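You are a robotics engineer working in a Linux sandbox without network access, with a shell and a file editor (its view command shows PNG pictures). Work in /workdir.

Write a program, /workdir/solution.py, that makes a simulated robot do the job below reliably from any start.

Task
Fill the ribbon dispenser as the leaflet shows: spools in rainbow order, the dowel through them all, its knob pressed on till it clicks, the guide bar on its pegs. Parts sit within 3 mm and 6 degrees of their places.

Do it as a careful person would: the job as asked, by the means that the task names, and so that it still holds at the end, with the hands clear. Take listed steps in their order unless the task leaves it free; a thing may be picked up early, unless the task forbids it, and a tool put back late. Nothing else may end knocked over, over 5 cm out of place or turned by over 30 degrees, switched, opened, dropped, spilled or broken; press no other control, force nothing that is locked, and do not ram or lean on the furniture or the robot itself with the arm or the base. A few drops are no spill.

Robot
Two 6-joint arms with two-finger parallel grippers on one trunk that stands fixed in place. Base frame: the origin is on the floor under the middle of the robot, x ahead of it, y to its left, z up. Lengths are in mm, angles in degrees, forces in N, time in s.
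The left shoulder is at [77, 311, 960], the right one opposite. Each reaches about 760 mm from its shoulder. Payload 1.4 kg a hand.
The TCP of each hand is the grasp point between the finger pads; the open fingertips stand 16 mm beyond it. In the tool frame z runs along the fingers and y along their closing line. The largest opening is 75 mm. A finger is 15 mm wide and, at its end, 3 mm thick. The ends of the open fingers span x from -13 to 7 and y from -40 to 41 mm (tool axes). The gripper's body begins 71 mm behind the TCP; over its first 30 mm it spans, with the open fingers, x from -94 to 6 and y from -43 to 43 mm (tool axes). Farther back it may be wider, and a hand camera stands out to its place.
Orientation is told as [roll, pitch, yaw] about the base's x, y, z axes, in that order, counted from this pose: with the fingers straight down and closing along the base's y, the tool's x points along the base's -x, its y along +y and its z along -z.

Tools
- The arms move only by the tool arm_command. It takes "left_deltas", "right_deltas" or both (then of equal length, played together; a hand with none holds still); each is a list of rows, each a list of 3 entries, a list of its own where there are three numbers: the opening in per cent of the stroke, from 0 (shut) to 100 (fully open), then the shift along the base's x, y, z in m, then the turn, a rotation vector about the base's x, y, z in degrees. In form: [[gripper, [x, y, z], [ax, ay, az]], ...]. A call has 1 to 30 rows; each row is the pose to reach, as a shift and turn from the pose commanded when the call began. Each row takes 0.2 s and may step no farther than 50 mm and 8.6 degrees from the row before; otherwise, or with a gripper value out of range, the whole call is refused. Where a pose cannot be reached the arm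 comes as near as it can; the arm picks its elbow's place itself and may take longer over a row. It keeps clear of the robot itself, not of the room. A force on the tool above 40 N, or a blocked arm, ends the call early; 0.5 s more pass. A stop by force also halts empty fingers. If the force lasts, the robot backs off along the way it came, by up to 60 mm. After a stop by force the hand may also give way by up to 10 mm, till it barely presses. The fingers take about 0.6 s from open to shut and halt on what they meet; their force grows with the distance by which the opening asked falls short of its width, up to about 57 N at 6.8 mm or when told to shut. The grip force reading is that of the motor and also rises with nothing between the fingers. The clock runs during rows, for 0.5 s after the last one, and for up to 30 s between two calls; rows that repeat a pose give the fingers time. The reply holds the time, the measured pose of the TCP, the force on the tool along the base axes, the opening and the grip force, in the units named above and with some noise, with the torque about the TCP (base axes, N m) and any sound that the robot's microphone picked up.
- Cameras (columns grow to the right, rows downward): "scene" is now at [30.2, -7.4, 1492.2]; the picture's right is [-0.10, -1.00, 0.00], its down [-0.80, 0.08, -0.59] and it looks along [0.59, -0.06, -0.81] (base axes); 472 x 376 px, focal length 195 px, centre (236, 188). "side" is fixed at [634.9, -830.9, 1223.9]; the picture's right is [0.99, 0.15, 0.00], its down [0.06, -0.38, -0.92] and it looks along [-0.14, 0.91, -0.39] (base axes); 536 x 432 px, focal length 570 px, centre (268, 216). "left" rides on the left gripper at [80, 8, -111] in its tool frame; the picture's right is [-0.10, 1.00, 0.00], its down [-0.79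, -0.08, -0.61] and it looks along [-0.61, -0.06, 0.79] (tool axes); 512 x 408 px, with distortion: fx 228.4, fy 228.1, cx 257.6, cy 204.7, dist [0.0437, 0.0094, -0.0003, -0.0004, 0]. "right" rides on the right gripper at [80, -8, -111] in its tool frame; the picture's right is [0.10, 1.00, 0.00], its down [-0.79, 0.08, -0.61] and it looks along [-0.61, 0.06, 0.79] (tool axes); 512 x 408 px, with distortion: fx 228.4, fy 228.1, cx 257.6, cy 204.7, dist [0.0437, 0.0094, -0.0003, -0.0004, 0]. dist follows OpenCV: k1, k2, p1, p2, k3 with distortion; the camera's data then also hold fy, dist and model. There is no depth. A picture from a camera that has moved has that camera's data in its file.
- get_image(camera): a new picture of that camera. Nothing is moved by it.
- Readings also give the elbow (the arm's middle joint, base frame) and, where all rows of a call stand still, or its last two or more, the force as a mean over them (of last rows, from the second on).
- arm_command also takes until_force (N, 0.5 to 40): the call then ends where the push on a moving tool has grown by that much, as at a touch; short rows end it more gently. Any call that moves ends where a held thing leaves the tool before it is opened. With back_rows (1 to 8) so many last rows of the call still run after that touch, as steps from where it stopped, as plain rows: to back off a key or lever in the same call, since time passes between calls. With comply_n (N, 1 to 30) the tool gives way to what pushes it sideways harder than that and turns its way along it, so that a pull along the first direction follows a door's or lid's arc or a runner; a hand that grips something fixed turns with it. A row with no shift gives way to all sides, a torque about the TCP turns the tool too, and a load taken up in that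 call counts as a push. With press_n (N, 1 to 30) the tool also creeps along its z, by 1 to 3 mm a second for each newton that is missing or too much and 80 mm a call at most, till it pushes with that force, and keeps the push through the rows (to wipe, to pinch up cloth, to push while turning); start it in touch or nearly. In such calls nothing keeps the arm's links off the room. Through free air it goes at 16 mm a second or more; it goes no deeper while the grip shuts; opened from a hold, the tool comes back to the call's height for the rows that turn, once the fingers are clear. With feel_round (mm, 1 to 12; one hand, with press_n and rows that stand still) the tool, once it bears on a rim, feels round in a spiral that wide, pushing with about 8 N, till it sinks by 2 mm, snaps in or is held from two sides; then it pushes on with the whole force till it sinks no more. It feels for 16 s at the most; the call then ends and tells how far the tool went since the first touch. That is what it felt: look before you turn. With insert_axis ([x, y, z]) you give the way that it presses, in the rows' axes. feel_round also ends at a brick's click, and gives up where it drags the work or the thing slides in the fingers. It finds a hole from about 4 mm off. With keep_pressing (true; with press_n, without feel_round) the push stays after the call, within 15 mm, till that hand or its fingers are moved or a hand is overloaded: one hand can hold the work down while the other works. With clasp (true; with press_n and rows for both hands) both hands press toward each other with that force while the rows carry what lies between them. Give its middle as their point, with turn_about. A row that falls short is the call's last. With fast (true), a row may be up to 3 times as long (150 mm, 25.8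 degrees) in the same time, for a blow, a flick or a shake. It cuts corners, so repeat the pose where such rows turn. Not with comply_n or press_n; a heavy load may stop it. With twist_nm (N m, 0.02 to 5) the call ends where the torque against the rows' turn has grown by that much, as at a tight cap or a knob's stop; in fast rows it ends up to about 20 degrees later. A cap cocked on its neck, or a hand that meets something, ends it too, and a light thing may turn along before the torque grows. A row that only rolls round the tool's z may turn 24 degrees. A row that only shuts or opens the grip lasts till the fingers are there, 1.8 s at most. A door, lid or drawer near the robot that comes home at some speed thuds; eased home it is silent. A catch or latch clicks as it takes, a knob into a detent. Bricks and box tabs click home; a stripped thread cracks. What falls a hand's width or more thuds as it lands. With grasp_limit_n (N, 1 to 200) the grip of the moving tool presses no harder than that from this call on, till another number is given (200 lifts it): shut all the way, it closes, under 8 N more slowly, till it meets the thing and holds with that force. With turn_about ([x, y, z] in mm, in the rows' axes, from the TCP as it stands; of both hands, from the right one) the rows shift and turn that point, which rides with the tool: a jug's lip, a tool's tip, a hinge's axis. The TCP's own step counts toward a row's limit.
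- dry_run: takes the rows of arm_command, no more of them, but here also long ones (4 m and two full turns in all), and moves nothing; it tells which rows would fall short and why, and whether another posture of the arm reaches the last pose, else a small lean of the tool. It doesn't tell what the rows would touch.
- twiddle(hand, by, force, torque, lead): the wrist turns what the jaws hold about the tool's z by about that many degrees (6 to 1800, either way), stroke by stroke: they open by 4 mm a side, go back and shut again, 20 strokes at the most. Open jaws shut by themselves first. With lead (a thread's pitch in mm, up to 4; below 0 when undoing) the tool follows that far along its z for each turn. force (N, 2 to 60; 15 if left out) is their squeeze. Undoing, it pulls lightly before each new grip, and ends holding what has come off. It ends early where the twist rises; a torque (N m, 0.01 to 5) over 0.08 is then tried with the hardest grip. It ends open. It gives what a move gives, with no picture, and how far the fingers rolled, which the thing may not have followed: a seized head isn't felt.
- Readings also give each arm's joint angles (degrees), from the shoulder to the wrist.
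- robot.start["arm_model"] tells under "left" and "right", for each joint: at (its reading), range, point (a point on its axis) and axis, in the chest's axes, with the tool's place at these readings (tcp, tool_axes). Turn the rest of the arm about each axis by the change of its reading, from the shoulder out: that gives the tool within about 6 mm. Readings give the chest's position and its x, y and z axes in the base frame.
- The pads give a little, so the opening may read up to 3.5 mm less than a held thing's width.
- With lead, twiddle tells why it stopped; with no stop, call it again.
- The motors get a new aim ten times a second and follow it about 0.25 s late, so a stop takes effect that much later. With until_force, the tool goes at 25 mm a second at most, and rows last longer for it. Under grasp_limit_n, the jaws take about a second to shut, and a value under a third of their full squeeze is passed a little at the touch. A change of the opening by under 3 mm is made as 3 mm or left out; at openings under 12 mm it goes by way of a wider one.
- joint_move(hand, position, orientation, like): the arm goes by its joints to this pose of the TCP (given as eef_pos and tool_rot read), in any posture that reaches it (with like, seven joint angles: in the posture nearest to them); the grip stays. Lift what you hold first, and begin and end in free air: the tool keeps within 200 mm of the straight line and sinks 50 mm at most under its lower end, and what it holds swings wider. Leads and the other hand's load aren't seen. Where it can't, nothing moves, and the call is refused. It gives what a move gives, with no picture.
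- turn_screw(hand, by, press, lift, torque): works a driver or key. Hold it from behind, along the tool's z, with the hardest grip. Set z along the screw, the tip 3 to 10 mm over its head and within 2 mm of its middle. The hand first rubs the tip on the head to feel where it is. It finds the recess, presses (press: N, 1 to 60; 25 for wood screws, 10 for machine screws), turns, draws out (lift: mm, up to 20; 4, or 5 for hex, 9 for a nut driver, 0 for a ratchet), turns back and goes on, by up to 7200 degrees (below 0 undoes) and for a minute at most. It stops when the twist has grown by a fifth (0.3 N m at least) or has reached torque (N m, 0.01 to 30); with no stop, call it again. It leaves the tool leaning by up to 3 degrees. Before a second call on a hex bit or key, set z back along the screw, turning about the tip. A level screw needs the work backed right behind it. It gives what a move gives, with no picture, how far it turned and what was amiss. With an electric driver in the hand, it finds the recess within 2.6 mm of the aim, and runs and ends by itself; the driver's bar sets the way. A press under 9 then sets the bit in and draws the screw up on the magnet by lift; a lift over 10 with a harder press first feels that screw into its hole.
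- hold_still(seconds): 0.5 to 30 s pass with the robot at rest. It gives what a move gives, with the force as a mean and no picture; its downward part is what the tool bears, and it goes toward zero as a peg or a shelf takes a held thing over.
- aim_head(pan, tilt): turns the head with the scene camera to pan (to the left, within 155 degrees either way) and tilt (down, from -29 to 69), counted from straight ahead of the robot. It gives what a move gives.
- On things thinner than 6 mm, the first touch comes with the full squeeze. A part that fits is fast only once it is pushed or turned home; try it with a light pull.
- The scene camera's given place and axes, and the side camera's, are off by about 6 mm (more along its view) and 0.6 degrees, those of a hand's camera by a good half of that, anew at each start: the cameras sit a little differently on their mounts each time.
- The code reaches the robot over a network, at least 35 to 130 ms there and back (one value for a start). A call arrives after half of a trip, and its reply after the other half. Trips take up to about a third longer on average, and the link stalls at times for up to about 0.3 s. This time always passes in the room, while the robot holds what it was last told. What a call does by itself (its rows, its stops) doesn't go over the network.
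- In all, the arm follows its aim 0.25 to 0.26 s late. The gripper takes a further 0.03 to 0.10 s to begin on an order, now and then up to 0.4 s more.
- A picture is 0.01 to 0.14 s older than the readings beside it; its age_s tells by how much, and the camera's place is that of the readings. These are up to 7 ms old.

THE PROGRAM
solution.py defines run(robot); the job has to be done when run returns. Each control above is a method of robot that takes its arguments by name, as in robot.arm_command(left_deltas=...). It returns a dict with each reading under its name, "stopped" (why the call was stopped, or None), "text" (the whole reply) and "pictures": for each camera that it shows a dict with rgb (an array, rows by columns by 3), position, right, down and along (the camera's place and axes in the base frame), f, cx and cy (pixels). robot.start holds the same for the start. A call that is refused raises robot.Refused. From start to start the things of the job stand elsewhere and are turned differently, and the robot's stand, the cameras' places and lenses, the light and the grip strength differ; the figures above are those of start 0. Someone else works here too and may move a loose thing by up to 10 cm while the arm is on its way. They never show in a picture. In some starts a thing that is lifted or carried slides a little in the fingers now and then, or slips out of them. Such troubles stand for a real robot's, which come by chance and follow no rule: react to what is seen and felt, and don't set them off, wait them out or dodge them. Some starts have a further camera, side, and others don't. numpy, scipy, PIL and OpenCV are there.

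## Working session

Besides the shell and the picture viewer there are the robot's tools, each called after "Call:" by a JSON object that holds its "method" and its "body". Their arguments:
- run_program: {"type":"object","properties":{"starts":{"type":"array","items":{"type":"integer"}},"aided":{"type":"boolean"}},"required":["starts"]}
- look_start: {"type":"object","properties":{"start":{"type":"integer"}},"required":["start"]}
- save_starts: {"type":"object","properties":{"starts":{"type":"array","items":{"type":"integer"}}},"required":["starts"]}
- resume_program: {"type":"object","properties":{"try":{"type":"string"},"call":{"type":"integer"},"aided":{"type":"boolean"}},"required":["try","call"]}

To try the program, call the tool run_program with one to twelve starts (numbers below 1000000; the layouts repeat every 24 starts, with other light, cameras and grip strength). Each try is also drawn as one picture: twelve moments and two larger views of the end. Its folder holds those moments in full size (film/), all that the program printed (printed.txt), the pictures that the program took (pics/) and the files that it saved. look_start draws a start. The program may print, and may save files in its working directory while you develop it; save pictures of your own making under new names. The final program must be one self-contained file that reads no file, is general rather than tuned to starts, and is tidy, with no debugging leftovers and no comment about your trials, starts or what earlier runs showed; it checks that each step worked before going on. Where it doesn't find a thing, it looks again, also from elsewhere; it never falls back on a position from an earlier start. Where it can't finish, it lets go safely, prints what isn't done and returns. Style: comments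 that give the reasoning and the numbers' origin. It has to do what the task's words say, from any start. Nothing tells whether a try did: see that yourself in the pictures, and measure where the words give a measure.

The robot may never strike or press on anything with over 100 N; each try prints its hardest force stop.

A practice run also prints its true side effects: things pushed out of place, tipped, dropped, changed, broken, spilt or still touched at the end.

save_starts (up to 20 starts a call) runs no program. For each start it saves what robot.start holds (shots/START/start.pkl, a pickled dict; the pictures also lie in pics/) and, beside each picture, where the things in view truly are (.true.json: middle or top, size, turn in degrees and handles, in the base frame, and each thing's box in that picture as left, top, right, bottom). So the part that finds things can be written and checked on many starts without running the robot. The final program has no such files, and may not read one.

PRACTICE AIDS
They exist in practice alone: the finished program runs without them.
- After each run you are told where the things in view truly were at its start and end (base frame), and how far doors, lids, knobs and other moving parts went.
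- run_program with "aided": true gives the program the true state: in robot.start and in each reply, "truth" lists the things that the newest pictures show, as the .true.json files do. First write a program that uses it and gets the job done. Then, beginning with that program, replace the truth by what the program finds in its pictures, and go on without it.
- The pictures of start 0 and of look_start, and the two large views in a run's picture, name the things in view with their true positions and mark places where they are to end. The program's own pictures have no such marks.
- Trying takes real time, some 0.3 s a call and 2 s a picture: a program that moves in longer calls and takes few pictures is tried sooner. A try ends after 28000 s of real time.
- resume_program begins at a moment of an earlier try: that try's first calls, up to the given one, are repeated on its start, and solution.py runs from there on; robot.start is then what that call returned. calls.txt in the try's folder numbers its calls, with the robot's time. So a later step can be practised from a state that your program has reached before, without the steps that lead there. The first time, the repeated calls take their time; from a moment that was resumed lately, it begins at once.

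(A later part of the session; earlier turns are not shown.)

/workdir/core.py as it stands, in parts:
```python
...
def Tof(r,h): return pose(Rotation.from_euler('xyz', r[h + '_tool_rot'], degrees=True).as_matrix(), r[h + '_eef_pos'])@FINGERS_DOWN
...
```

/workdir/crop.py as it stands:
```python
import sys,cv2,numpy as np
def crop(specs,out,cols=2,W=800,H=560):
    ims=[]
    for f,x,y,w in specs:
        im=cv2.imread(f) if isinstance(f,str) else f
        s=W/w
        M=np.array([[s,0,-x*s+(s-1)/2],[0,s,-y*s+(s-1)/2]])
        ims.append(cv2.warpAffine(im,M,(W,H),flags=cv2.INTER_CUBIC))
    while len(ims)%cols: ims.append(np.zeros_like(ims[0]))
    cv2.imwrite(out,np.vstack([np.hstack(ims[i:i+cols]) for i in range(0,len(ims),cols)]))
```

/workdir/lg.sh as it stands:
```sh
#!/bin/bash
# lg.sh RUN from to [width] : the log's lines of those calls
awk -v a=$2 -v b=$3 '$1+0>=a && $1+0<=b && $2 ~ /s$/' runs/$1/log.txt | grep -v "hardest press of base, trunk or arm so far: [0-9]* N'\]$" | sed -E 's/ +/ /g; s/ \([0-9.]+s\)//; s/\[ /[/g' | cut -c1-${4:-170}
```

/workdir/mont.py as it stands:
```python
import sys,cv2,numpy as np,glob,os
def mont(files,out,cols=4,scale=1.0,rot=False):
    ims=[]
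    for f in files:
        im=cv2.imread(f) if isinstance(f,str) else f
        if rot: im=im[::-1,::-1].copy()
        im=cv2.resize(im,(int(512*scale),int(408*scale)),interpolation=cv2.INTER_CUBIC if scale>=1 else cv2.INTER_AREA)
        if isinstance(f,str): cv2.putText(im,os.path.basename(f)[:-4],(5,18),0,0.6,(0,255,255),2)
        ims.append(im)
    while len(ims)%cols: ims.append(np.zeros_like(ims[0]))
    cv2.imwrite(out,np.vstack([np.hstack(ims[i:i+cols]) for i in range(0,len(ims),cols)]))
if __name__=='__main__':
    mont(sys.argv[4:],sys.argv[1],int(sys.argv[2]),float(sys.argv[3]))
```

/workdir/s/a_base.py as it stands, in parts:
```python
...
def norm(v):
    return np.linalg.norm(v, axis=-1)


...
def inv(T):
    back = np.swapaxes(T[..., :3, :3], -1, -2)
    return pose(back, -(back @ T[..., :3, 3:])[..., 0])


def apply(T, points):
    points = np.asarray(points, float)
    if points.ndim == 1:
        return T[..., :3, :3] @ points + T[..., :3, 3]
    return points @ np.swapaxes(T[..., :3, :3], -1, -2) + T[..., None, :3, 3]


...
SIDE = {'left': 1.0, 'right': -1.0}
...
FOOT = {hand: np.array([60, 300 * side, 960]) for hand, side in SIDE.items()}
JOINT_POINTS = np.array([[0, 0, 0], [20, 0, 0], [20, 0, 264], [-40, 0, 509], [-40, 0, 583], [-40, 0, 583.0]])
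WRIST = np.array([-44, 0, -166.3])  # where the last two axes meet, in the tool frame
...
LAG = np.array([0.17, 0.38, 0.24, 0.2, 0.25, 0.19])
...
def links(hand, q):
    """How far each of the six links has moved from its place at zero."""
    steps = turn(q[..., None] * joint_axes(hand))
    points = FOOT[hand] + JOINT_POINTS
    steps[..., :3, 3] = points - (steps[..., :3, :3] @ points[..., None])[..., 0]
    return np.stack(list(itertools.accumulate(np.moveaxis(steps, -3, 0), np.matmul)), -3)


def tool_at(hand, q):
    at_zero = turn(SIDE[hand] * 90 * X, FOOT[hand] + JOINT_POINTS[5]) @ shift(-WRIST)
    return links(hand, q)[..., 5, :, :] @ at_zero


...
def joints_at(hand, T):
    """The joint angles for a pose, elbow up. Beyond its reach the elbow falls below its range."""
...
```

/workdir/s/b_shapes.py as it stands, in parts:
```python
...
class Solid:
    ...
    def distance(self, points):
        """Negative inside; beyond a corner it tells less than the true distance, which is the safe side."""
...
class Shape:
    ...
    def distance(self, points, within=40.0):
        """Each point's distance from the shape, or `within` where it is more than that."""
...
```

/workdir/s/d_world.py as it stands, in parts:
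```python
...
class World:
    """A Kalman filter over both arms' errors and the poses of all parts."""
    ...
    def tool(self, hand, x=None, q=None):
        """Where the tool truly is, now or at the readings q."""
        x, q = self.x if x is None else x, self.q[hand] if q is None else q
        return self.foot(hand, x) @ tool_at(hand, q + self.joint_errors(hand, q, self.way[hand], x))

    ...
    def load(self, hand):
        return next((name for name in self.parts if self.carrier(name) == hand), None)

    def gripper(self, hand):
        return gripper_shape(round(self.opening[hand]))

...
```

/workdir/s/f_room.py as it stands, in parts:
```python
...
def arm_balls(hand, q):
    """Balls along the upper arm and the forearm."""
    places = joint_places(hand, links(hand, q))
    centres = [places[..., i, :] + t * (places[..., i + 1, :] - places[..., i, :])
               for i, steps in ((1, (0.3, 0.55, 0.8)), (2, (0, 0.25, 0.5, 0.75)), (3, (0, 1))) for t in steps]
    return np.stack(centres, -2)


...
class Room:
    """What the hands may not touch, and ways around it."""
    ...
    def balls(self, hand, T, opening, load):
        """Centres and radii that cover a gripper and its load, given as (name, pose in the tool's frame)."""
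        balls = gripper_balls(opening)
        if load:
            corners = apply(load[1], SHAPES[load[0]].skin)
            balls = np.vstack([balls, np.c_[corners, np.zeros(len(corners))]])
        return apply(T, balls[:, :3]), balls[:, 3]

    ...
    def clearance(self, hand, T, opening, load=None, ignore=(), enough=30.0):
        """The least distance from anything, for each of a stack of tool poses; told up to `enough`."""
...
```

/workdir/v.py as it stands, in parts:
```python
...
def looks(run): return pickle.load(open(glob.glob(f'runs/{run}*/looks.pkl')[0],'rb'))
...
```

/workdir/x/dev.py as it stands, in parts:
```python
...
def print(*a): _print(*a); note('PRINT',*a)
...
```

View /workdir/runs/018_start25/film.png

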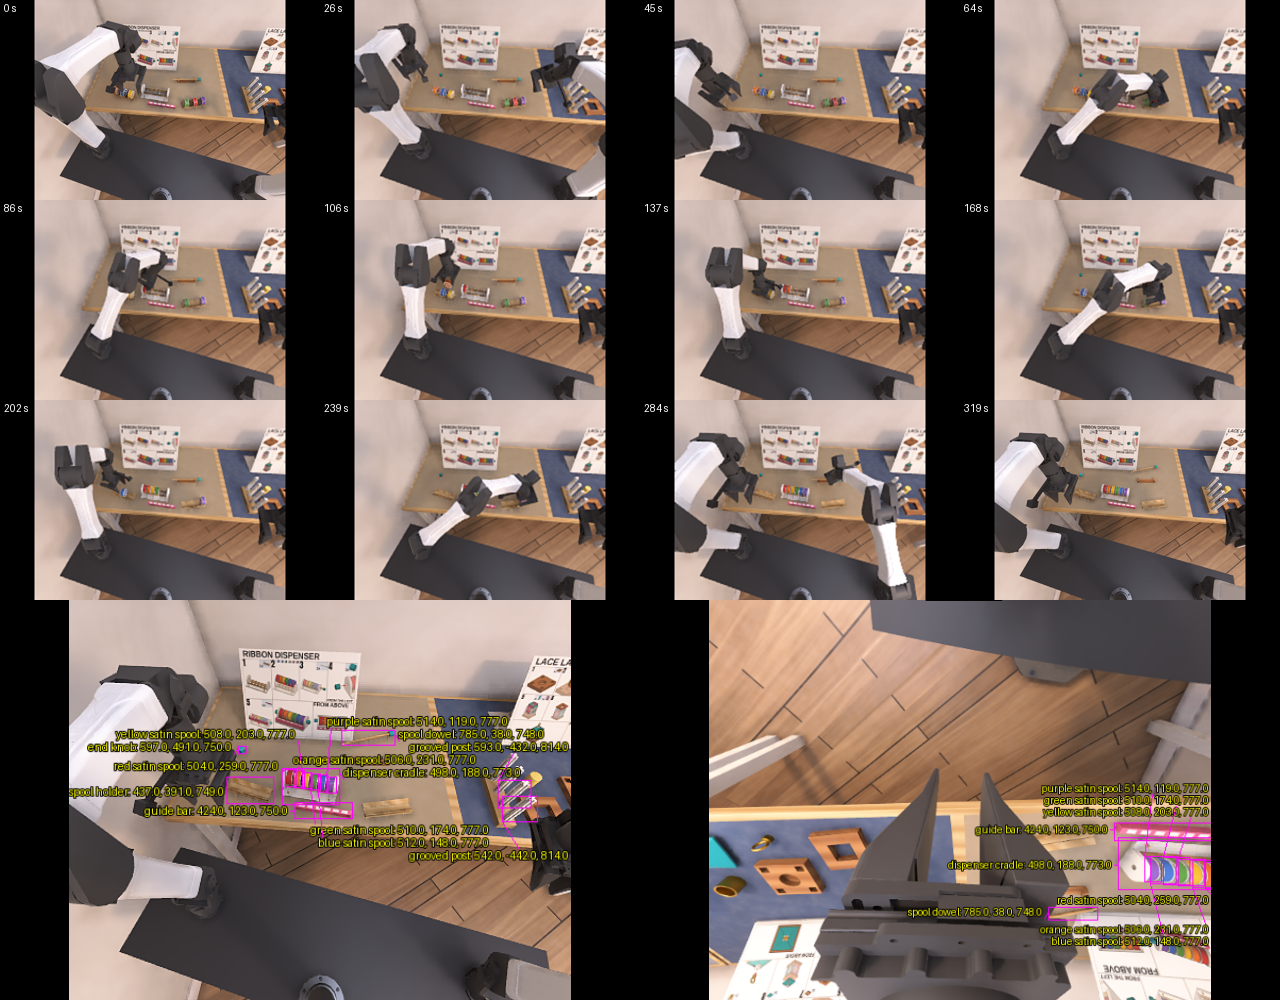

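```bash
cd /workdir; export OMP_NUM_THREADS=1; cat > /tmp/q.py <<'E'
from core import *
M=pickle.load(open('runs/018_start25/moves.pkl','rb')); L=pickle.load(open('runs/018_start25/log.pkl','rb'))
for m in M:
    if 127<=m['n']<=134:
        print(m['n'],m['hand'],m['rows'],'q',m['q'].round(1)); 
        if m['n'] in (129,131): print(np.c_[m['path'],tool_at(m['hand'],m['path'])[:,:3,3]].round(1))
for n,name,kw,r in L:
    if n in (129,131,132): print(n,name,r['text'][:1200]); print([ (t['name'],t['centre']) for t in r.get('truth',[]) if 'dowel' in t['name']])
E
python3 - < /tmp/q.py
```

```text
127 right 8 q [ 18.2  65.3  49.4  29.9  78.2 -86. ]
129 right 8 q [ 18.7  72.8  39.5  31.8  78.4 -85.4]
[[  18.1   66.2   48.4   30.2   78.1  -85.8  678.4 -106.3  815.8]
 [  18.4   67.3   47.    30.5   78.3  -85.7  680.1 -103.8  812.5]
 [  18.6   68.9   44.9   30.9   78.5  -85.5  682.5 -100.5  807.9]
 [  18.7   70.5   42.8   31.4   78.7  -85.4  685.1  -98.9  803.6]
 [  18.8   72.    40.7   31.9   78.8  -85.2  687.4  -97.1  799.6]
 [  18.9   73.    39.3   32.3   78.8  -85.1  688.9  -96.   797.2]
 [  18.9   73.5   38.6   32.5   78.9  -85.1  689.5  -95.4  796. ]
 [  18.9   73.5   38.6   32.5   78.9  -85.1  689.5  -95.4  796. ]]
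131 right 14 q [ 19.2  78.2  29.4  33.3  80.5 -86. ]
[[ 18.9  73.7  38.5  32.3  78.7 -85.1 690.3 -94.7 795.5]
 [ 19.   74.7  36.9  32.9  78.7 -85.1 691.6 -93.9 793.4]
 [ 19.   76.1  34.5  33.8  78.8 -85.  693.4 -92.8 790.7]
 [ 19.1  77.6  32.2  34.8  78.8 -85.  695.  -91.8 788.2]
 [ 19.1  79.   29.8  35.8  78.9 -84.9 696.3 -91.  786.1]
 [ 19.2  80.3  27.4  36.8  78.9 -84.9 697.5 -90.2 784.3]
 [ 19.2  81.7  25.1  37.9  78.9 -84.9 698.5 -89.6 782.7]
 [ 19.2  83.   22.7  39.   79.  -84.8 699.3 -89.1 781.5]
 [ 19.2  84.2  20.3  40.1  79.  -84.8 699.9 -88.8 780.5]
 [ 19.2  85.4  18.   41.2  79.  -84.8 700.8 -88.3 780.8]
 [ 19.2  86.5  15.6  42.2  79.  -84.8 701.7 -87.9 781.7]
 [ 19.3  87.2  14.   42.9  79.  -84.8 702.2 -87.7 782.3]
 [ 19.3  87.1  14.3  42.7  79.  -84.8 702.4 -87.5 782.6]
 [ 19.3  87.1  14.3  42.7  79.  -84.8 702.4 -87.5 782.6]]
132 right 9 q [ 22.3  56.8  64.6   9.8  90.5 -83.3]
133 right 5 q [ 22.6  60.1  66.   12.5  91.5 -82.1]
129 arm_command clock: 289.4
left_eef_pos: [230.0, 334.9, 1019.5]
left_tool_rot: [0.2, 0.0, 0.0]
left_wrist_force: [0.2, -0.3, -0.3]
left_torque: [0.01, -0.03, -0.01]
left_opening: 59.2
left_gripper_force: 0.1
left_joint angles: [-9.1, -11.4, 0.0, 105.8, 85.5, 90.2, -9.2]
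left_elbow: [28.1, 295.0, 1219.0]
right_eef_pos: [690.9, -96.0, 799.7]
right_tool_rot: [-35.8, -12.1, 111.8]
right_wrist_force: [-1.6, 0.5, 0.3]
right_torque: [-0.01, 0.01, 0.03]
right_opening: 28.4
right_gripper_force: 0.0
right_joint angles: [18.7, 72.9, 0.0, 39.3, 31.9, 78.4, -85.4]
right_elbow: [317.8, -213.0, 1038.1]
right joints allow a turn about the tool's z of: [10.0, -30.0]
chest position: [-0.2, 0.1, 960.0]
chest axes: [[1.0, 0.0, 0.0], [0.0, 1.0, 0.0], [0.0, 0.0, 1.0]]
head pan, tilt: [15.1, 57.8]
[('spool dowel', [675.0, 4.0, 759.0]), ('dowel rest', [676.0, 1.0, 751.0])]
131 arm_command clock: 292.9
left_eef_pos: [230.2, 334.7, 1019.5]
left_tool_rot: [0.1, -0.1, -0.1]
left_wrist_force: [0.0, 0.3, 0.4]
left_torque: [-0.03, -0.01, 0.01]
left_opening: 59.2
left_gripper_force: 0.1
left_joint angles: [-9.1, -11.4, 0.0, 105.8, 85.5, 90.1, -9.2]
left_elbow: [28.1, 295.0, 1219.0]
right_eef_pos: [709.4, -89.9, 804.6]
right_tool_rot: [-39.0, -9.9, 112.2]
right_wrist_force: [-5.6, -1.1, -1.8]
right_torque: [-0.01, -0.03, 0.02]
right_opening: 28.4
right_gripper_force: 0.1
right_joint angles: [19.3, 78.2, 0.0, 29.5, 33.2, 80.5, -86.0]
right_elbow: [323.1, -208.0, 1014.1]
right joints allow a turn about the tool's z of: [10.0, -30.0]
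chest position: [-0.3, 0.1, 960.0]
chest axes: [[1.0, 0.0, 0.0001], [0.0, 1.0, 0.0], [-0.0001, 0.0, 1.0]]
head pan, tilt: [15.1, 57.8]
stops so far: 1, the hardest at 40 N
stopped in row 13 (right hand): the force on the tool passed its limit at 40 N (the readings are from after the stop); the commanded pose is now the measured one
[('spool dowel', [694.0, 6.0, 768.0]), ('dowel rest', [675.0, 3.0, 751.0])]
132 arm_command clock: 298.2
left_eef_pos: [230.1, 334.8, 1019.5]
left_tool_rot: [0.1, -0.1, -0.1]
left_wrist_force: [-0.3, 0.5, -0.6]
left_torque: [0.0, 0.01, -0.03]
left_opening: 59.2
left_gripper_force: 0.0
left_joint angles: [-9.1, -11.4, 0.0, 105.8, 85.5, 90.1, -9.2]
left_elbow: [28.1, 295.0, 1219.0]
right_eef_pos: [686.4, -91.7, 866.8]
right_tool_rot: [-48.7, -4.7, 107.5]
right_wrist_force: [2.3, -0.6, 0.6]
right_torque: [0.01, 0.03, 0.01]
right_opening: 28.4
right_gripper_force: 0.1
right_joint angles: [22.3, 56.7, 0.0, 64.6, 9.8, 90.6, -83.3]
right_elbow: [283.1, -207.9, 1104.9]
right joints allow a turn about the tool's z of: [200.0, -30.0]
chest position: [-0.2, 0.1, 960.0]
chest axes: [[1.0, 0.0, 0.0], [0.0, 1.0, 0.0], [0.0, 0.0, 1.0]]
head pan, tilt: [15.1, 57.8]
stops so far: 1, the hardest at 40 N
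[('spool dowel', [785.0, 38.0, 748.0]), ('dowel rest', [676.0, 3.0, 751.0])]
```

```bash
cd /workdir; export OMP_NUM_THREADS=1; cat > /tmp/q.py <<'E'
from core import *
M=pickle.load(open('runs/018_start25/moves.pkl','rb')); L=pickle.load(open('runs/018_start25/log.pkl','rb'))
for m in M:
    if m['n'] in (132,133): print(m['n'],m['q'].round(1)); print(np.c_[m['path'],tool_at(m['hand'],m['path'])[:,:3,3]].round(1))
K=pickle.load(open('runs/018_start46/looks.pkl','rb')); M=pickle.load(open('runs/018_start46/moves.pkl','rb'))
w=World.__new__(World); vars(w).update(K[52]['after']); room=Room(w); room.walls=np.array([[0,0,-1.,0]])
print(w.q)
for m in M:
    if m['n'] in (160,161): 
        print(m['n'],m['q'].round(1)); q=m['path']; 
        T=w.tool('right',q=q); c,r=room.balls('right',T,w.opening['right'],None); arm=arm_balls('right',q); oa=arm_balls('left',w.q['left'])
        print('clear',room.clearance('right',T,w.opening['right'],None,['cradle','dowel']).round(0))
        print('grip-grip',(w.gripper('left').distance(apply(inv(w.tool('left')),c),200)-r).min(1).round(0))
        print('arm-grip',(w.gripper('left').distance(apply(inv(w.tool('left')),arm),200)).min(1).round(0))
        print('grip-arm',(norm(c[:,:,None]-oa)-r[:,None]).min((1,2)).round(0))
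        d=norm(arm[:,:,None]-oa); print('arm-arm',d.min((1,2)).round(0),np.unravel_index(d[3].argmin(),d[3].shape))
        TT=tool_at('right',q); TL=tool_at('left',w.q['left']); c,r=room.balls('right',TT,w.opening['right'],None)
        print('by readings grip-grip',(w.gripper('left').distance(apply(inv(TL),c),200)-r).min(1).round(0),'arm-grip',(w.gripper('left').distance(apply(inv(TL),arm),200)).min(1).round(0))
        print(apply(inv(TL),arm[3]).round(0)); print(apply(inv(TT[3]),oa).round(0)); print(apply(inv(TT[3]),apply(TL,[[86,0,-122],[0,0,0],[-44,0,-166]])).round(0))
E
python3 - < /tmp/q.py
```

```text
132 [ 22.3  56.8  64.6   9.8  90.5 -83.3]
[[ 19.6  76.8  31.6  32.   81.3 -85.6 708.7 -88.4 808.7]
 [ 20.   74.8  35.6  29.6  82.5 -85.2 706.3 -88.4 810.5]
 [ 20.5  71.7  41.5  26.2  84.3 -84.6 701.5 -88.8 813.3]
 [ 21.1  68.6  47.5  22.7  86.1 -84.  695.5 -89.8 816. ]
 [ 21.6  65.6  53.5  19.3  87.9 -83.4 688.1 -91.4 818.8]
 [ 22.2  62.5  59.4  15.8  89.8 -82.7 679.5 -93.7 821.5]
 [ 22.6  60.5  63.4  13.5  91.  -82.3 673.1 -95.5 823.3]
 [ 22.7  59.5  65.4  12.3  91.6 -82.1 669.7 -96.6 824.2]
 [ 22.7  59.5  65.4  12.3  91.6 -82.1 669.7 -96.6 824.2]]
133 [ 22.6  60.1  66.   12.5  91.5 -82.1]
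[[ 22.5  57.7  64.9  10.4  90.9 -82.9 681.1 -92.4 852.4]
 [ 22.6  58.7  65.1  11.4  91.2 -82.6 675.5 -94.4 837. ]
 [ 22.7  59.7  65.3  12.3  91.4 -82.3 669.5 -96.6 821.6]
 [ 22.8  60.3  65.4  12.8  91.6 -82.1 666.3 -97.7 814.1]
 [ 22.8  60.3  65.4  12.8  91.6 -82.1 666.3 -97.7 814.1]]
{'left': array([ 66.82,  21.77, 110.86,  60.48, 129.83, -56.04]), 'right': array([ 40.84,  59.78,  65.03,  48.71, 112.51, -40.84])}
160 [ 41.5  61.3  62.   50.5 112.6 -40.1]
clear [22. 22. 22. 11. 10.  9.  8.  5.  3.  2.  2.]
grip-grip [47. 49. 52. 54. 53. 50. 48. 45. 44. 43. 43.]
arm-grip [80. 79. 77. 76. 75. 73. 69. 66. 63. 62. 62.]
grip-arm [218. 219. 220. 221. 222. 224. 225. 226. 227. 227. 227.]
arm-arm [132. 131. 129. 128. 127. 125. 124. 123. 123. 123. 123.] (np.int64(4), np.int64(7))
by readings grip-grip [64. 62. 59. 56. 53. 50. 51. 53. 54. 55. 55.] arm-grip [85. 84. 83. 81. 79. 76. 72. 69. 66. 65. 65.]
[[-235.  111. -285.]
 [-172.  122. -268.]
 [-109.  133. -251.]
 [ -59.  143. -237.]
 [ -27.  146. -183.]
 [   5.  150. -129.]
 [  38.  154.  -75.]
 [  70.  158.  -21.]
 [  28.  147.   39.]]
[[-164.  315. -429.]
 [-134.  281. -477.]
 [-103.  247. -525.]
 [ -79.  220. -563.]
 [ -40.  204. -516.]
 [  -0.  189. -470.]
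 [  39.  173. -423.]
 [  79.  158. -377.]
 [  53.  192. -316.]]
[[ -52.  115. -360.]
 [ -77.  143. -216.]
 [  53.  192. -316.]]
161 [ 41.5  61.3  61.9  50.5 112.6 -40.1]
clear [22. 12. 11. 10.  9.  8.  5.  3.  2.  2.]
grip-grip [51. 52. 55. 52. 50. 48. 45. 44. 43. 43.]
arm-grip [77. 77. 75. 74. 72. 69. 66. 64. 63. 63.]
grip-arm [219. 220. 221. 222. 224. 225. 226. 227. 227. 227.]
arm-arm [130. 129. 128. 127. 125. 124. 123. 123. 123. 123.] (np.int64(3), np.int64(7))
by readings grip-grip [60. 58. 55. 52. 50. 52. 53. 54. 55. 55.] arm-grip [83. 82. 81. 79. 75. 72. 69. 67. 65. 65.]
[[-235.  110. -283.]
 [-173.  120. -265.]
 [-110.  131. -246.]
 [ -60.  140. -231.]
 [ -27.  144. -178.]
 [   7.  147. -125.]
 [  40.  151.  -71.]
 [  74.  154.  -18.]
 [  32.  143.   42.]]
[[-158.  314. -428.]
 [-128.  280. -476.]
 [ -98.  246. -523.]
 [ -74.  219. -562.]
 [ -34.  204. -515.]
 [   5.  188. -469.]
 [  45.  173. -422.]
 [  85.  157. -375.]
 [  59.  192. -315.]]
[[ -46.  115. -359.]
 [ -71.  142. -214.]
 [  59.  192. -315.]]
```

```bash
cd /workdir; export OMP_NUM_THREADS=1; cat > /tmp/q.py <<'E'
from core import *
rows=[]
for f in sorted(glob.glob('runs/01[4-8]_*/moves.pkl')):
    M=pickle.load(open(f,'rb'))
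    for m in M:
        if 'path' not in m: continue
        e=m['path'][:,2].min()
        if e<42:
            err=norm((tool_at(m['hand'],m['path'][-1]-LAG*m['way'])-tool_at(m['hand'],m['q']))[:3,3])
            rows.append((e,f[5:16],m['n'],m['hand'][0],m['rows'],m['path'][-1,2],np.abs(np.diff(m['path'][:,2])).max() if m['rows']>1 else 0,err,m['load']))
for r in sorted(rows): print('%.1f %s %d %s rows %d end %.1f step %.1f err %.1f %s'%r)
E
python3 - < /tmp/q.py | head -90
```

```text
14.0 018_start25 131 r rows 14 end 14.3 step 2.4 err 19.6 None
15.9 014_start8/ 53 l rows 17 end 38.1 step 9.3 err 1.7 None
16.5 016_start18 247 l rows 30 end 43.4 step 3.3 err 2.5 bar
17.8 018_start46 114 r rows 15 end 17.8 step 3.5 err 2.1 purple
18.9 014_start18 503 r rows 3 end 18.9 step 0.5 err 0.6 None
19.6 014_start8/ 55 l rows 12 end 91.4 step 12.1 err 1.9 None
19.8 018_start46 116 r rows 11 end 37.9 step 2.4 err 5.6 purple
20.0 014_start18 502 r rows 5 end 20.0 step 10.4 err 25.0 None
20.2 018_start18 29 l rows 30 end 87.9 step 5.5 err 1.1 red
21.8 018_start25 109 l rows 13 end 71.7 step 5.7 err 2.0 purple
22.4 014_start18 505 r rows 29 end 105.9 step 3.4 err 2.2 None
22.4 016_start18 332 l rows 1 end 22.4 step 0.0 err 26.5 bar
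22.8 018_start18 255 r rows 22 end 22.9 step 0.0 err 3.0 dowel
22.9 018_start25 108 l rows 8 end 22.9 step 2.3 err 1.5 purple
23.4 016_start8/ 134 r rows 3 end 23.4 step 1.0 err 12.2 None
23.6 018_start18 252 r rows 20 end 23.6 step 0.0 err 4.4 dowel
23.7 016_start18 38 l rows 7 end 23.7 step 2.1 err 6.6 red
23.8 016_start8/ 40 l rows 13 end 26.8 step 10.2 err 6.7 orange
23.9 016_start18 331 l rows 2 end 23.9 step 0.0 err 13.9 bar
24.3 016_start8/ 42 l rows 6 end 33.7 step 2.7 err 2.6 orange
24.4 018_start30 101 l rows 17 end 105.6 step 6.3 err 1.0 purple
24.5 018_start18 251 r rows 28 end 24.5 step 0.0 err 10.7 dowel
24.7 018_start18 28 l rows 15 end 49.6 step 2.4 err 4.5 red
25.4 016_start8/ 133 r rows 4 end 25.4 step 8.5 err 36.4 None
25.5 018_start30 100 l rows 8 end 25.5 step 2.1 err 1.1 purple
25.6 016_start18 334 l rows 15 end 116.9 step 8.6 err 1.0 bar
26.0 018_start18 260 r rows 19 end 63.0 step 2.4 err 2.8 None
26.0 016_start2/ 14 l rows 6 end 26.0 step 3.3 err 1.6 red
26.1 018_start18 245 r rows 12 end 26.1 step 2.3 err 0.8 None
26.6 018_start25 74 l rows 8 end 26.6 step 2.2 err 1.8 green
26.8 016_start18 39 l rows 16 end 103.4 step 9.5 err 6.2 red
27.1 018_start18 26 l rows 6 end 27.1 step 1.4 err 2.5 None
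27.2 018_start8/ 213 r rows 30 end 30.4 step 1.9 err 4.9 dowel
27.4 014_start2/ 1 r rows 10 end 27.4 step 4.8 err 5.7 None
27.6 018_start25 75 l rows 15 end 47.2 step 2.4 err 2.2 green
27.7 016_start18 330 l rows 14 end 27.7 step 7.6 err 8.0 bar
27.8 016_start18 387 r rows 27 end 27.8 step 3.8 err 3.3 None
27.8 014_start2/ 3 r rows 13 end 36.1 step 0.8 err 2.9 None
27.9 016_start18 188 r rows 4 end 27.9 step 6.0 err 4.7 None
28.1 014_start2/ 16 l rows 6 end 28.1 step 2.9 err 9.2 red
28.4 014_start8/ 125 l rows 13 end 28.4 step 5.7 err 1.4 None
28.5 014_start18 547 r rows 4 end 28.5 step 1.7 err 4.5 None
28.6 014_start18 16 l rows 7 end 50.2 step 6.9 err 3.9 red
28.9 018_start18 133 l rows 11 end 44.0 step 2.2 err 1.0 dowel
29.1 016_start2/ 8 l rows 10 end 29.1 step 3.0 err 1.4 None
29.1 018_start8/ 172 l rows 8 end 29.1 step 1.4 err 3.8 None
29.4 014_start8/ 198 l rows 16 end 29.4 step 4.4 err 3.0 None
29.6 014_start8/ 127 l rows 30 end 87.7 step 4.6 err 2.8 None
29.7 018_start18 131 l rows 8 end 29.7 step 2.2 err 1.8 None
29.8 014_start18 545 r rows 6 end 29.8 step 2.5 err 3.4 None
29.8 014_start18 14 l rows 4 end 29.8 step 1.2 err 2.0 None
30.0 016_start18 34 l rows 12 end 30.9 step 1.8 err 5.0 None
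30.0 016_start18 35 l rows 12 end 30.9 step 1.8 err 4.8 None
30.0 016_start18 36 l rows 12 end 30.9 step 1.8 err 2.3 None
30.3 016_start18 33 l rows 12 end 31.2 step 1.8 err 3.4 None
30.3 016_start18 190 r rows 9 end 42.8 step 1.9 err 0.4 None
30.5 018_start18 24 l rows 5 end 30.5 step 1.3 err 2.8 None
30.9 018_start8/ 175 l rows 11 end 60.1 step 4.0 err 2.2 None
30.9 016_start18 32 l rows 4 end 30.9 step 1.0 err 3.0 None
31.0 016_start2/ 15 l rows 13 end 120.4 step 10.0 err 2.0 red
31.3 014_start18 223 l rows 12 end 32.2 step 1.8 err 3.0 None
31.3 014_start18 222 l rows 12 end 32.2 step 1.8 err 7.6 None
31.4 014_start18 450 r rows 5 end 31.4 step 4.0 err 0.6 None
31.5 014_start18 221 l rows 12 end 32.4 step 1.8 err 4.2 None
31.6 014_start18 219 l rows 12 end 32.6 step 1.8 err 9.3 None
31.6 018_start25 132 r rows 9 end 65.4 step 6.0 err 49.0 None
31.9 014_start18 220 l rows 12 end 32.8 step 1.8 err 7.0 None
32.0 014_start18 253 r rows 18 end 64.3 step 2.1 err 2.1 None
32.1 018_start8/ 217 r rows 8 end 38.1 step 1.6 err 2.8 None
32.2 018_start18 22 l rows 9 end 32.2 step 4.1 err 2.2 None
32.3 018_start46 83 r rows 13 end 32.3 step 2.8 err 1.4 None
32.4 014_start18 218 l rows 5 end 32.4 step 5.5 err 3.9 None
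32.5 016_start18 241 l rows 16 end 32.5 step 7.5 err 6.5 bar
32.7 016_start18 102 l rows 6 end 32.7 step 2.5 err 3.1 green
32.7 014_start18 12 l rows 5 end 32.7 step 0.3 err 0.6 None
32.7 014_start2/ 17 l rows 11 end 116.9 step 14.3 err 0.9 red
32.8 016_start18 160 l rows 6 end 32.8 step 0.7 err 1.1 dowel
32.9 014_start18 250 r rows 4 end 32.9 step 2.5 err 1.6 None
32.9 016_start18 389 r rows 10 end 79.3 step 8.1 err 2.9 None
32.9 016_start18 158 l rows 12 end 33.9 step 1.8 err 3.7 None
33.0 014_start8/ 185 l rows 15 end 33.0 step 0.7 err 1.4 None
33.2 018_start8/ 57 l rows 17 end 33.2 step 6.2 err 1.5 orange
33.2 016_start18 157 l rows 12 end 34.2 step 1.8 err 3.6 None
33.2 014_start2/ 10 l rows 5 end 33.2 step 8.2 err 1.7 None
33.3 016_start8/ 135 r rows 4 end 58.1 step 18.1 err 13.4 None
33.3 018_start30 154 l rows 12 end 34.2 step 1.8 err 0.8 None
33.5 018_start8/ 59 l rows 8 end 44.4 step 2.3 err 0.8 orange
33.5 014_start18 212 l rows 7 end 33.5 step 2.0 err 6.2 None
33.6 016_start18 30 l rows 5 end 33.6 step 1.5 err 4.5 None
33.7 018_start39 68 l rows 7 end 33.7 step 1.5 err 3.1 green
```

```bash
cd /workdir; export OMP_NUM_THREADS=1; grep -c "would meet" runs/*/log.txt | grep -v ":0"; grep -h "REPLY" runs/01*/log.txt | sed -E 's/.*REPLY//; s/[0-9.]+/N/g' | sort | uniq -c | sort -rn | head -20 | cut -c1-250
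cat > /tmp/q.py <<'E'
from core import *
def skel(hand,q):
    M=links(hand,q); P=FOOT[hand]+JOINT_POINTS
    seg=lambda L,a,b,n: apply(M[L],np.linspace(a,b,n))
    T=tool_at(hand,q)
    return {'upper':seg(1,P[1],P[2],12),'crook':seg(2,P[2],P[2]+[-60,0,0],4),'fore':seg(2,P[2]+[-60,0,0],P[3],12),'foreline':seg(2,P[2],P[3],12),'wrist':seg(3,P[3],P[4],4),'palm':apply(T,np.linspace(WRIST,[-44,0,-80],4)),'cam':apply(T,[[80,0,-122.]]),'tcp':apply(T,np.linspace([-44,0,-80],[0,0,10],4))}
def near(q):
    A,B=skel('left',q['left']),skel('right',q['right'])
    d=sorted((norm(a[:,None]-b).min(),i,j) for i,a in A.items() for j,b in B.items())
    return d
allm=[]
for f in sorted(glob.glob('runs/01[0-8]_*/log.pkl')):
    L=pickle.load(open(f,'rb')); last=None
    for e in L:
        if len(e)!=4: continue
        n,name,kw,r=e
        if name!='arm_command': continue
        q={h:joints_at(h,Tof(r,h)) for h in SIDE}; d=near(q); bad='would meet' in r['text']
        if bad or d[0][0]<135: 
            s=' '.join('%s-%s %.0f'%(i,j,x) for x,i,j in d[:4])
            if s!=last: print(f[5:16],n,'REFUSED' if bad else '',s)
            last=s
E
python3 - < /tmp/q.py | head -90
```

```text
runs/014_start18/log.txt:2
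runs/016_start18/log.txt:3
runs/016_start2/log.txt:2
runs/018_start46/log.txt:18
     45  ['hardest press of base, trunk or arm so far: N N']
     11  ['right hand out of reach, approached as far as the arm can: row N (row N: the arm would meet the other arm; short by N mm and N degrees)']
      8  None ['stops so far: N'] ['stopped', 'text', 'stops so far', 'truth', 'pictures']
      6  ['heard: snap']
      4  ['stopped in row N (right hand): the arm was blocked (hand on something outside); the commanded pose is now the measured one']
      3  ['the right forearm leant on something, up to N N', 'hardest press of base, trunk or arm so far: N N']
      3  ['left hand out of reach, approached as far as the arm can: row N (row N: the arm would meet the other arm; short by N mm and N degrees)']
      2  None ['heard: snap'] ['stopped', 'text', 'heard', 'truth', 'pictures']
      1  stopped in row N (right hand): the arm was blocked; the commanded pose is now the measured one ['stops so far: N', 'stopped in row N (right hand): the arm was blocked; the commanded pose is now the measured one'] ['stopped', 'text', 'stops s
      1  stopped in row N (left hand): the arm was blocked; the commanded pose is now the measured one ['stops so far: N', 'stopped in row N (left hand): the arm was blocked; the commanded pose is now the measured one'] ['stopped', 'text', 'stops so 
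      1  ['the left forearm leant on something, up to N N', 'stopped in row N (left hand): the arm was blocked; the commanded pose is now the measured one']
      1  ['stopped in row N (right hand): the force on the tool passed its limit at N N (the readings are from after the stop); the commanded pose is now the measured one']
      1  ['stopped in row N (right hand): the arm was blocked; the commanded pose is now the measured one']
      1  ['left hand out of reach, approached as far as the arm can: row N (row N: joint N at its end (N is at the shoulder); short by N mm and N degrees)']
      1  ['hardest press of base, trunk or arm so far: N N', 'stopped in row N (right hand): the arm was blocked; the commanded pose is now the measured one']
011_start0/ 168  tcp-tcp 123 tcp-palm 136 palm-palm 175 palm-tcp 175
011_start0/ 170  tcp-tcp 106 tcp-palm 111 palm-palm 167 palm-tcp 167
011_start0/ 184  tcp-palm 116 tcp-tcp 116 palm-palm 159 tcp-wrist 160
011_start0/ 185  tcp-tcp 108 tcp-palm 113 tcp-wrist 169 palm-palm 182
011_start0/ 187  tcp-tcp 101 tcp-palm 107 tcp-wrist 164 palm-palm 177
011_start0/ 189  tcp-tcp 98 tcp-palm 104 tcp-wrist 160 palm-palm 174
011_start0/ 198  tcp-tcp 115 tcp-palm 123 palm-palm 168 palm-tcp 168
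011_start0/ 200  tcp-tcp 86 tcp-palm 99 palm-palm 146 palm-tcp 146
011_start0/ 202  tcp-tcp 77 tcp-palm 97 palm-palm 134 palm-tcp 137
011_start0/ 204  tcp-tcp 80 tcp-palm 101 tcp-cam 132 palm-palm 135
011_start0/ 206  tcp-tcp 82 tcp-palm 102 tcp-cam 129 palm-palm 135
011_start0/ 207  tcp-tcp 97 tcp-palm 104 tcp-cam 114 tcp-wrist 141
011_start0/ 209  tcp-tcp 103 tcp-cam 104 tcp-palm 110 tcp-wrist 144
011_start0/ 211  tcp-tcp 105 tcp-cam 105 tcp-palm 111 tcp-wrist 144
011_start0/ 213  tcp-cam 103 tcp-tcp 107 tcp-palm 114 tcp-wrist 145
013_start0/ 156  tcp-palm 110 tcp-wrist 113 tcp-tcp 126 tcp-fore 146
013_start0/ 175  tcp-palm 115 tcp-tcp 117 tcp-wrist 133 cam-fore 154
013_start0/ 177  tcp-palm 125 tcp-tcp 125 tcp-wrist 144 cam-fore 163
013_start0/ 179  tcp-palm 115 tcp-tcp 117 tcp-wrist 131 tcp-fore 153
013_start0/ 180  tcp-palm 114 tcp-tcp 116 tcp-wrist 130 tcp-fore 151
013_start0/ 182  tcp-palm 121 tcp-tcp 122 tcp-wrist 139 cam-fore 159
013_start0/ 184  tcp-palm 112 tcp-tcp 115 tcp-wrist 128 tcp-fore 150
013_start0/ 185  tcp-palm 112 tcp-tcp 115 tcp-wrist 128 tcp-fore 149
013_start0/ 187  tcp-palm 110 tcp-tcp 113 tcp-wrist 124 tcp-fore 146
013_start0/ 188  tcp-palm 108 tcp-tcp 112 tcp-wrist 123 tcp-fore 144
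013_start0/ 189  tcp-tcp 130 tcp-palm 133 cam-wrist 144 cam-fore 145
013_start0/ 191  tcp-tcp 128 tcp-palm 131 cam-wrist 142 cam-fore 143
013_start0/ 192  tcp-tcp 126 tcp-palm 129 cam-wrist 140 cam-fore 141
013_start0/ 196  tcp-tcp 128 tcp-palm 131 cam-wrist 143 cam-fore 144
013_start0/ 197  tcp-tcp 127 tcp-palm 130 cam-wrist 143 cam-fore 144
013_start0/ 199  tcp-tcp 120 tcp-palm 123 cam-wrist 138 cam-fore 139
013_start0/ 201  tcp-tcp 120 tcp-palm 123 cam-wrist 138 cam-fore 138
013_start0/ 218  tcp-tcp 112 cam-tcp 132 palm-tcp 171 cam-palm 179
013_start1/ 163  cam-wrist 131 cam-fore 132 cam-foreline 132 tcp-palm 136
013_start1/ 164  tcp-palm 134 tcp-tcp 134 cam-wrist 146 cam-fore 149
013_start1/ 166  tcp-tcp 117 tcp-palm 117 cam-wrist 134 cam-fore 134
013_start1/ 168  tcp-tcp 117 tcp-palm 118 cam-wrist 134 cam-fore 135
013_start1/ 169  tcp-tcp 125 tcp-palm 137 cam-wrist 144 cam-palm 146
013_start1/ 171 REFUSED cam-wrist 114 cam-fore 117 cam-foreline 117 tcp-palm 118
013_start3/ 176  tcp-tcp 101 cam-cam 122 tcp-cam 126 tcp-palm 157
013_start3/ 178  tcp-tcp 99 cam-cam 119 tcp-cam 125 tcp-palm 153
013_start3/ 179  tcp-tcp 98 cam-cam 119 tcp-cam 123 tcp-palm 150
013_start3/ 181  tcp-tcp 105 cam-cam 126 tcp-cam 130 tcp-palm 162
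013_start3/ 183  tcp-tcp 100 cam-cam 121 tcp-cam 125 tcp-palm 154
013_start3/ 184  tcp-tcp 100 cam-cam 121 tcp-cam 125 tcp-palm 153
013_start3/ 186  tcp-tcp 100 cam-cam 120 tcp-cam 125 tcp-palm 153
013_start3/ 187  tcp-tcp 99 cam-cam 121 tcp-cam 122 tcp-palm 151
013_start3/ 189  tcp-tcp 102 cam-cam 122 tcp-cam 126 tcp-palm 157
013_start3/ 191  tcp-tcp 111 cam-cam 131 tcp-cam 134 palm-cam 169
013_start3/ 193  tcp-tcp 103 cam-cam 123 tcp-cam 127 tcp-palm 158
013_start3/ 194  tcp-tcp 103 cam-cam 124 tcp-cam 126 tcp-palm 157
013_start3/ 195  tcp-cam 78 tcp-tcp 139 tcp-palm 148 palm-cam 163
013_start3/ 197  tcp-cam 76 tcp-tcp 135 tcp-palm 142 tcp-wrist 162
013_start3/ 199  tcp-cam 75 tcp-tcp 136 tcp-palm 143 tcp-wrist 162
013_start3/ 200  tcp-cam 102 tcp-tcp 122 tcp-palm 149 cam-cam 152
013_start3/ 216  tcp-tcp 108 cam-tcp 152 palm-tcp 179 cam-palm 199
014_start18 120  foreline-tcp 116 foreline-cam 123 crook-cam 124 upper-cam 124
014_start18 122  foreline-tcp 110 fore-tcp 124 foreline-cam 134 wrist-tcp 137
014_start18 125  foreline-tcp 111 fore-tcp 124 wrist-tcp 136 foreline-cam 136
014_start18 126  foreline-tcp 115 fore-tcp 126 wrist-tcp 133 foreline-cam 142
014_start18 128  foreline-tcp 117 fore-tcp 126 wrist-tcp 131 palm-tcp 145
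014_start18 129  foreline-tcp 117 fore-tcp 125 wrist-tcp 130 palm-tcp 143
014_start18 131  wrist-tcp 132 foreline-tcp 133 fore-tcp 135 palm-tcp 139
014_start18 154  cam-tcp 116 foreline-tcp 126 fore-tcp 136 wrist-tcp 138
014_start18 155  cam-tcp 103 foreline-tcp 156 foreline-cam 162 wrist-tcp 163
014_start18 157  cam-tcp 100 foreline-tcp 152 wrist-tcp 157 fore-tcp 159
014_start18 158  cam-tcp 100 foreline-tcp 152 wrist-tcp 156 fore-tcp 158
014_start18 159  upper-palm 131 foreline-tcp 131 upper-wrist 135 upper-tcp 140
014_start18 161  foreline-tcp 129 upper-palm 133 upper-wrist 137 fore-tcp 143
014_start18 162  foreline-tcp 128 upper-palm 133 upper-wrist 137 fore-tcp 142
014_start18 164  foreline-tcp 106 wrist-tcp 108 fore-tcp 108 palm-tcp 129
014_start18 165  upper-palm 117 foreline-tcp 119 upper-wrist 124 upper-tcp 125
014_start18 168  cam-tcp 107 upper-palm 123 upper-wrist 126 foreline-cam 131
014_start18 181  cam-tcp 131 palm-tcp 141 wrist-tcp 145 tcp-tcp 150
014_start18 182  cam-tcp 98 upper-wrist 148 upper-palm 148 foreline-cam 152
014_start18 184  cam-tcp 97 upper-wrist 150 upper-palm 151 foreline-cam 154
014_start18 185  cam-tcp 96 upper-wrist 150 upper-palm 151 foreline-cam 154
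014_start18 187  cam-tcp 96 tcp-tcp 148 palm-tcp 150 upper-wrist 154
014_start18 188  cam-tcp 96 tcp-tcp 144 palm-tcp 147 upper-wrist 155
014_start18 190  cam-tcp 97 tcp-tcp 141 palm-tcp 142 wrist-tcp 157
014_start18 192  cam-tcp 97 tcp-tcp 139 palm-tcp 142 wrist-tcp 156
014_start18 193  cam-tcp 119 tcp-tcp 127 palm-tcp 146 upper-wrist 166
014_start18 195 REFUSED cam-tcp 113 upper-wrist 126 upper-palm 126 palm-tcp 145
014_start18 332  upper-tcp 92 upper-cam 107 foreline-tcp 112 foreline-palm 128
014_start18 334  upper-tcp 91 upper-cam 107 foreline-tcp 112 foreline-palm 129
014_start18 335  upper-cam 110 upper-tcp 118 foreline-tcp 128 foreline-palm 145
014_start18 424  foreline-tcp 81 fore-tcp 112 upper-tcp 115 upper-cam 123
014_start18 425  upper-tcp 72 foreline-tcp 88 crook-tcp 100 upper-cam 122
014_start18 427  upper-tcp 72 foreline-tcp 88 crook-tcp 101 upper-cam 123
014_start18 428  upper-tcp 75 foreline-tcp 94 crook-tcp 104 upper-cam 116Traceback (most recent call last):
  File "<stdin>", line 21, in <module>
BrokenPipeError: [Errno 32] Broken pipe
```

```bash
cd /workdir; export OMP_NUM_THREADS=1; python3 - < /tmp/q.py > /tmp/near.txt; grep -B1 REFUSED /tmp/near.txt; echo; echo smallest OK by pair; python3 - <<'E'
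import re,collections
best=collections.defaultdict(list)
for l in open('/tmp/near.txt'):
    if 'REFUSED' in l: continue
    for a,b,d in re.findall(r'(\w+)-(\w+) (\d+)',l): best[tuple(sorted((a,b)))].append(int(d))
for k,v in sorted(best.items()): print(k,sorted(v)[:6])
E
```

```text
013_start1/ 169  tcp-tcp 125 tcp-palm 137 cam-wrist 144 cam-palm 146
013_start1/ 171 REFUSED cam-wrist 114 cam-fore 117 cam-foreline 117 tcp-palm 118
--
014_start18 193  cam-tcp 119 tcp-tcp 127 palm-tcp 146 upper-wrist 166
014_start18 195 REFUSED cam-tcp 113 upper-wrist 126 upper-palm 126 palm-tcp 145
--
016_start18 173  foreline-tcp 60 fore-tcp 70 wrist-tcp 111 fore-palm 136
016_start18 174 REFUSED foreline-tcp 58 fore-tcp 69 wrist-tcp 110 fore-palm 134
--
016_start18 190  fore-cam 124 fore-tcp 125 foreline-cam 126 wrist-cam 133
016_start18 193 REFUSED fore-tcp 66 foreline-tcp 66 wrist-tcp 66 palm-tcp 104
--
016_start2/ 175  foreline-tcp 55 fore-tcp 67 wrist-tcp 99 foreline-cam 111
016_start2/ 177 REFUSED foreline-tcp 56 fore-tcp 67 wrist-tcp 99 foreline-cam 111
--
018_start46 158  fore-foreline 131 foreline-foreline 131 wrist-foreline 131 fore-crook 137
018_start46 160 REFUSED wrist-foreline 129 fore-foreline 129 foreline-foreline 129 wrist-crook 133
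018_start46 161 REFUSED fore-foreline 128 foreline-foreline 128 wrist-foreline 128 fore-crook 133
018_start46 162 REFUSED wrist-foreline 129 fore-foreline 129 foreline-foreline 129 wrist-crook 133
018_start46 164 REFUSED wrist-foreline 129 fore-foreline 129 foreline-foreline 129 wrist-crook 132
018_start46 165 REFUSED fore-foreline 129 foreline-foreline 129 wrist-foreline 129 fore-crook 132
018_start46 166 REFUSED fore-foreline 128 foreline-foreline 128 wrist-foreline 128 fore-crook 132
018_start46 168  wrist-foreline 128 fore-foreline 128 foreline-foreline 128 wrist-crook 132
018_start46 169 REFUSED wrist-foreline 127 fore-foreline 127 foreline-foreline 127 wrist-crook 131
018_start46 170 REFUSED wrist-foreline 127 fore-foreline 127 foreline-foreline 127 wrist-crook 132

smallest OK by pair
('cam', 'cam') [119, 119, 120, 121, 121, 121]
('cam', 'crook') [124, 135, 141]
('cam', 'fore') [124, 126, 127, 129, 131, 132]
('cam', 'foreline') [111, 113, 116, 116, 119, 119]
('cam', 'palm') [135, 145, 146, 148, 149, 156]
('cam', 'tcp') [75, 76, 78, 85, 96, 96]
('cam', 'upper') [83, 104, 107, 107, 110, 116]
('cam', 'wrist') [129, 131, 131, 133, 133, 133]
('crook', 'fore') [137]
('crook', 'palm') [198]
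('crook', 'tcp') [100, 101, 104]
('crook', 'wrist') [132]
('fore', 'foreline') [128, 131]
('fore', 'palm') [124, 134, 136, 136, 141, 143]
('fore', 'tcp') [67, 68, 69, 69, 70, 70]
('foreline', 'foreline') [128, 131]
('foreline', 'palm') [125, 128, 129, 145]
('foreline', 'tcp') [55, 58, 58, 59, 60, 60]
('foreline', 'wrist') [128, 131]
('palm', 'palm') [134, 135, 135, 146, 159, 167]
('palm', 'tcp') [97, 97, 99, 101, 102, 104]
('palm', 'upper') [117, 123, 131, 133, 133, 148]
('palm', 'wrist') [151]
('tcp', 'tcp') [77, 80, 82, 86, 97, 98]
('tcp', 'upper') [72, 72, 75, 91, 92, 115]
('tcp', 'wrist') [76, 78, 87, 90, 91, 92]
('upper', 'wrist') [124, 126, 135, 137, 137, 148]
```

```bash
cd /workdir; ./lg.sh 018_start8 178 262 200 | grep -v "viewpoint\|search\|look#"
```

```text
179 412s watch dowel out 33.2 org [-1.1 1.3] tip [-1.1 1.3] sd [0.95 0.78 0.84] cradle [567.7 43. ] TRUE [35.1 -0.4 -0.2]
181 421s work_in r dowel at [31.1 2.8 -4.1] TRUE [35.2 0.6 -0.2]
182 421s watch dowel out 34.1 org [-0.9 1.3] tip [-0.9 1.3] sd [0.97 0.72 0.82] cradle [567.9 46.1] TRUE [35.2 0.6 -0.2]
184 430s work_in r dowel at [31.8 2.8 -6. ] TRUE [36. 1.2 -0.2]
185 430s watch dowel out 34.2 org [-1.3 1.3] tip [-1.3 1.3] sd [0.96 0.65 0.66] cradle [568.1 48.7] TRUE [36. 1.2 -0.2]
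187 441s work_in r dowel at [31.5 3.4 -8.3] TRUE [36.9 0.2 -1.2]
188 441s watch dowel out 35.1 org [-1.1 1.1] tip [-1.1 1.1] sd [0.97 0.66 0.68] cradle [568.5 52.7] TRUE [36.9 0.2 -1.2]
190 451s work_in r dowel at [32. 4.3 -7.4] TRUE [36.9 0.2 -0.2]
192 453s watch dowel out 35.1 org [-1.3 1.9] tip [-1.3 1.9] sd [0.99 0.65 0.62] cradle [570. 56.4] TRUE [36.9 0.2 -0.2]
194 463s work_in r dowel at [32.6 3.2 -9.6] TRUE [37.7 0.8 -0.2]
195 463s watch dowel out 35.7 org [0.5 1.8] tip [0.5 1.8] sd [0.98 0.59 0.67] cradle [569.4 59.8] TRUE [37.7 0.8 -0.2]
195 463s PRINT dowel: the dowel is stuck 35 mm short
196 466s slide r err [0.2 -6.9 0.9] 1.6° F [0.2 -0.3 0.7]
198 469s watch dowel out 34.6 org [-0.2 0.7] tip [-0.2 0.7] sd [0.96 0.57 0.56] cradle [569.6 61.1] TRUE [37.7 0.8 0.8]
200 478s work_in r dowel at [32.1 2. -5.5] TRUE [36.6 -0.1 -0.2]
201 478s watch dowel out 34.7 org [-0.5 1.9] tip [-0.5 1.9] sd [0.97 0.57 0.65] cradle [569.4 64.2] TRUE [36.6 -0.1 -0.2]
203 489s work_in r dowel at [33. 3.3 -8.7] TRUE [37.7 0.8 -0.2]
204 489s watch dowel out 35.0 org [-0.7 1.7] tip [-0.7 1.7] sd [0.97 0.57 0.69] cradle [569.8 66.7] TRUE [37.7 0.8 -0.2]
206 499s work_in r dowel at [33. 5. -9.1] TRUE [38.6 -0.2 -0.2]
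207 499s watch dowel out 35.7 org [-0.4 2.4] tip [-0.4 2.4] sd [0.97 0.57 0.69] cradle [570.8 70.2] TRUE [38.6 -0.2 -0.2]
209 509s work_in r dowel at [33.3 5. -11.2] TRUE [39.6 -0.3 -0.2]
211 512s watch dowel out 36.6 org [-1.2 2.1] tip [-1.2 2.1] sd [1.19 0.99 0.7 ] cradle [571.7 74.3] TRUE [39.6 -0.3 -0.2]
213 522s work_in r dowel at [35. 5.6 -12.9] TRUE [39.4 0.5 -0.2]
215 525s watch dowel out 36.6 org [-0.2 2.5] tip [-0.2 2.5] sd [1. 0.71 0.78] cradle [571.9 77.2] TRUE [39.4 0.5 -0.2]
215 525s PRINT dowel: the dowel is stuck 36 mm short
215 525s let_go right 30.6
216 527s set_grip r 30.6 -> 30.7
218 530s take_head [(array([[1. , 0. , 0. , -0.78],
218 530s park left
219 535s close_on right dowel 22
219 535s approach right dowel
223 545s slide r err [-0.6 -2.3 -1.2] 0.6° F [-1. -0.1 -0.3]
225 547s slide r err [2.6 -1.1 3.5] 0.5° F [-1.2 -0.5 0.2]
226 550s shake r dq [-0.04 0.13 -0.34 0.29 0.01 -0.03] [0.3 -0.4 0.2]
227 551s set_grip r 0 -> 20.6
229 554s slide r err [0.2 -6.2 -0.4] 0.8° F [-1.1 -1.7 0.1]
232 561s watch dowel out 32.6 org [0.8 0. ] tip [0.8 0. ] sd [0.39 0.61 0.51] cradle [571.4 78.1] TRUE [31.4 0.8 -1.2]
234 571s work_in r dowel at [26.8 1.3 -4.8] TRUE [24.4 0. -0.2]
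235 571s watch dowel out 26.1 org [0.6 -0.9] tip [0.6 -0.9] sd [0.4 0.56 0.47] cradle [571.6 78.2] TRUE [24.4 0. -0.2]
236 575s slide r err [-1. -3.6 -0.4] 0.9° F [-0.3 -1.4 -0.6]
237 575s watch dowel out 18.9 org [0.6 -0.4] tip [0.6 -0.4] sd [0.42 0.51 0.42] cradle [571.1 78.5] TRUE [17.4 -0.7 -0.2]
239 589s work_in r dowel at [4.6 0.9 -2.9] TRUE [3.4 0.7 -0.2]
240 589s watch dowel out 5.2 org [1.8 -1.9] tip [1.8 -1.9] sd [0.79 0.7 0.81] cradle [570.3 79.1] TRUE [3.4 0.7 -0.2]
241 592s slide r err [1. -2. -0.1] 0.5° F [2.7 1.5 0. ]
242 592s watch dowel out 1.1 org [1.2 -0.1] tip [1.2 -0.1] sd [0.77 0.56 0.49] cradle [570.3 79.1] TRUE [0.4 0.9 -1.2]
242 592s let_go right 30.6
243 595s set_grip r 30.6 -> 30.7
245 598s CHECKPOINT dowel
245 598s PRINT dowel [0.9 0. ] at 598s
245 598s fetch knob ['left']
245 598s park right
246 606s close_on left knob 22
246 606s approach left knob
250 615s slide l err [-1.9 -0.8 -1.9] 0.5° F [-1.6 -0.2 0.5]
252 618s slide l err [0.4 -0.2 0.2] 0.4° F [-0.5 0.1 0.7]
253 619s set_grip l 0 -> 20.6
254 621s seat_for knob held [-0.8 0. 9.8] axis [0.74 0. 0.68] seat [-102. 11. 37.]
254 621s approach left cradle
258 631s slide l err [-0.3 0.9 -0.5] 0.2° F [0. 0.3 0.2]
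262 638s watch knob out -26.1 org [-0.6 -1.2] tip [-0.6 -1.2] sd [0.34 0.81 0.92] cradle [570.5 78.9] TRUE [-26.8 -2.5 0.8]
```

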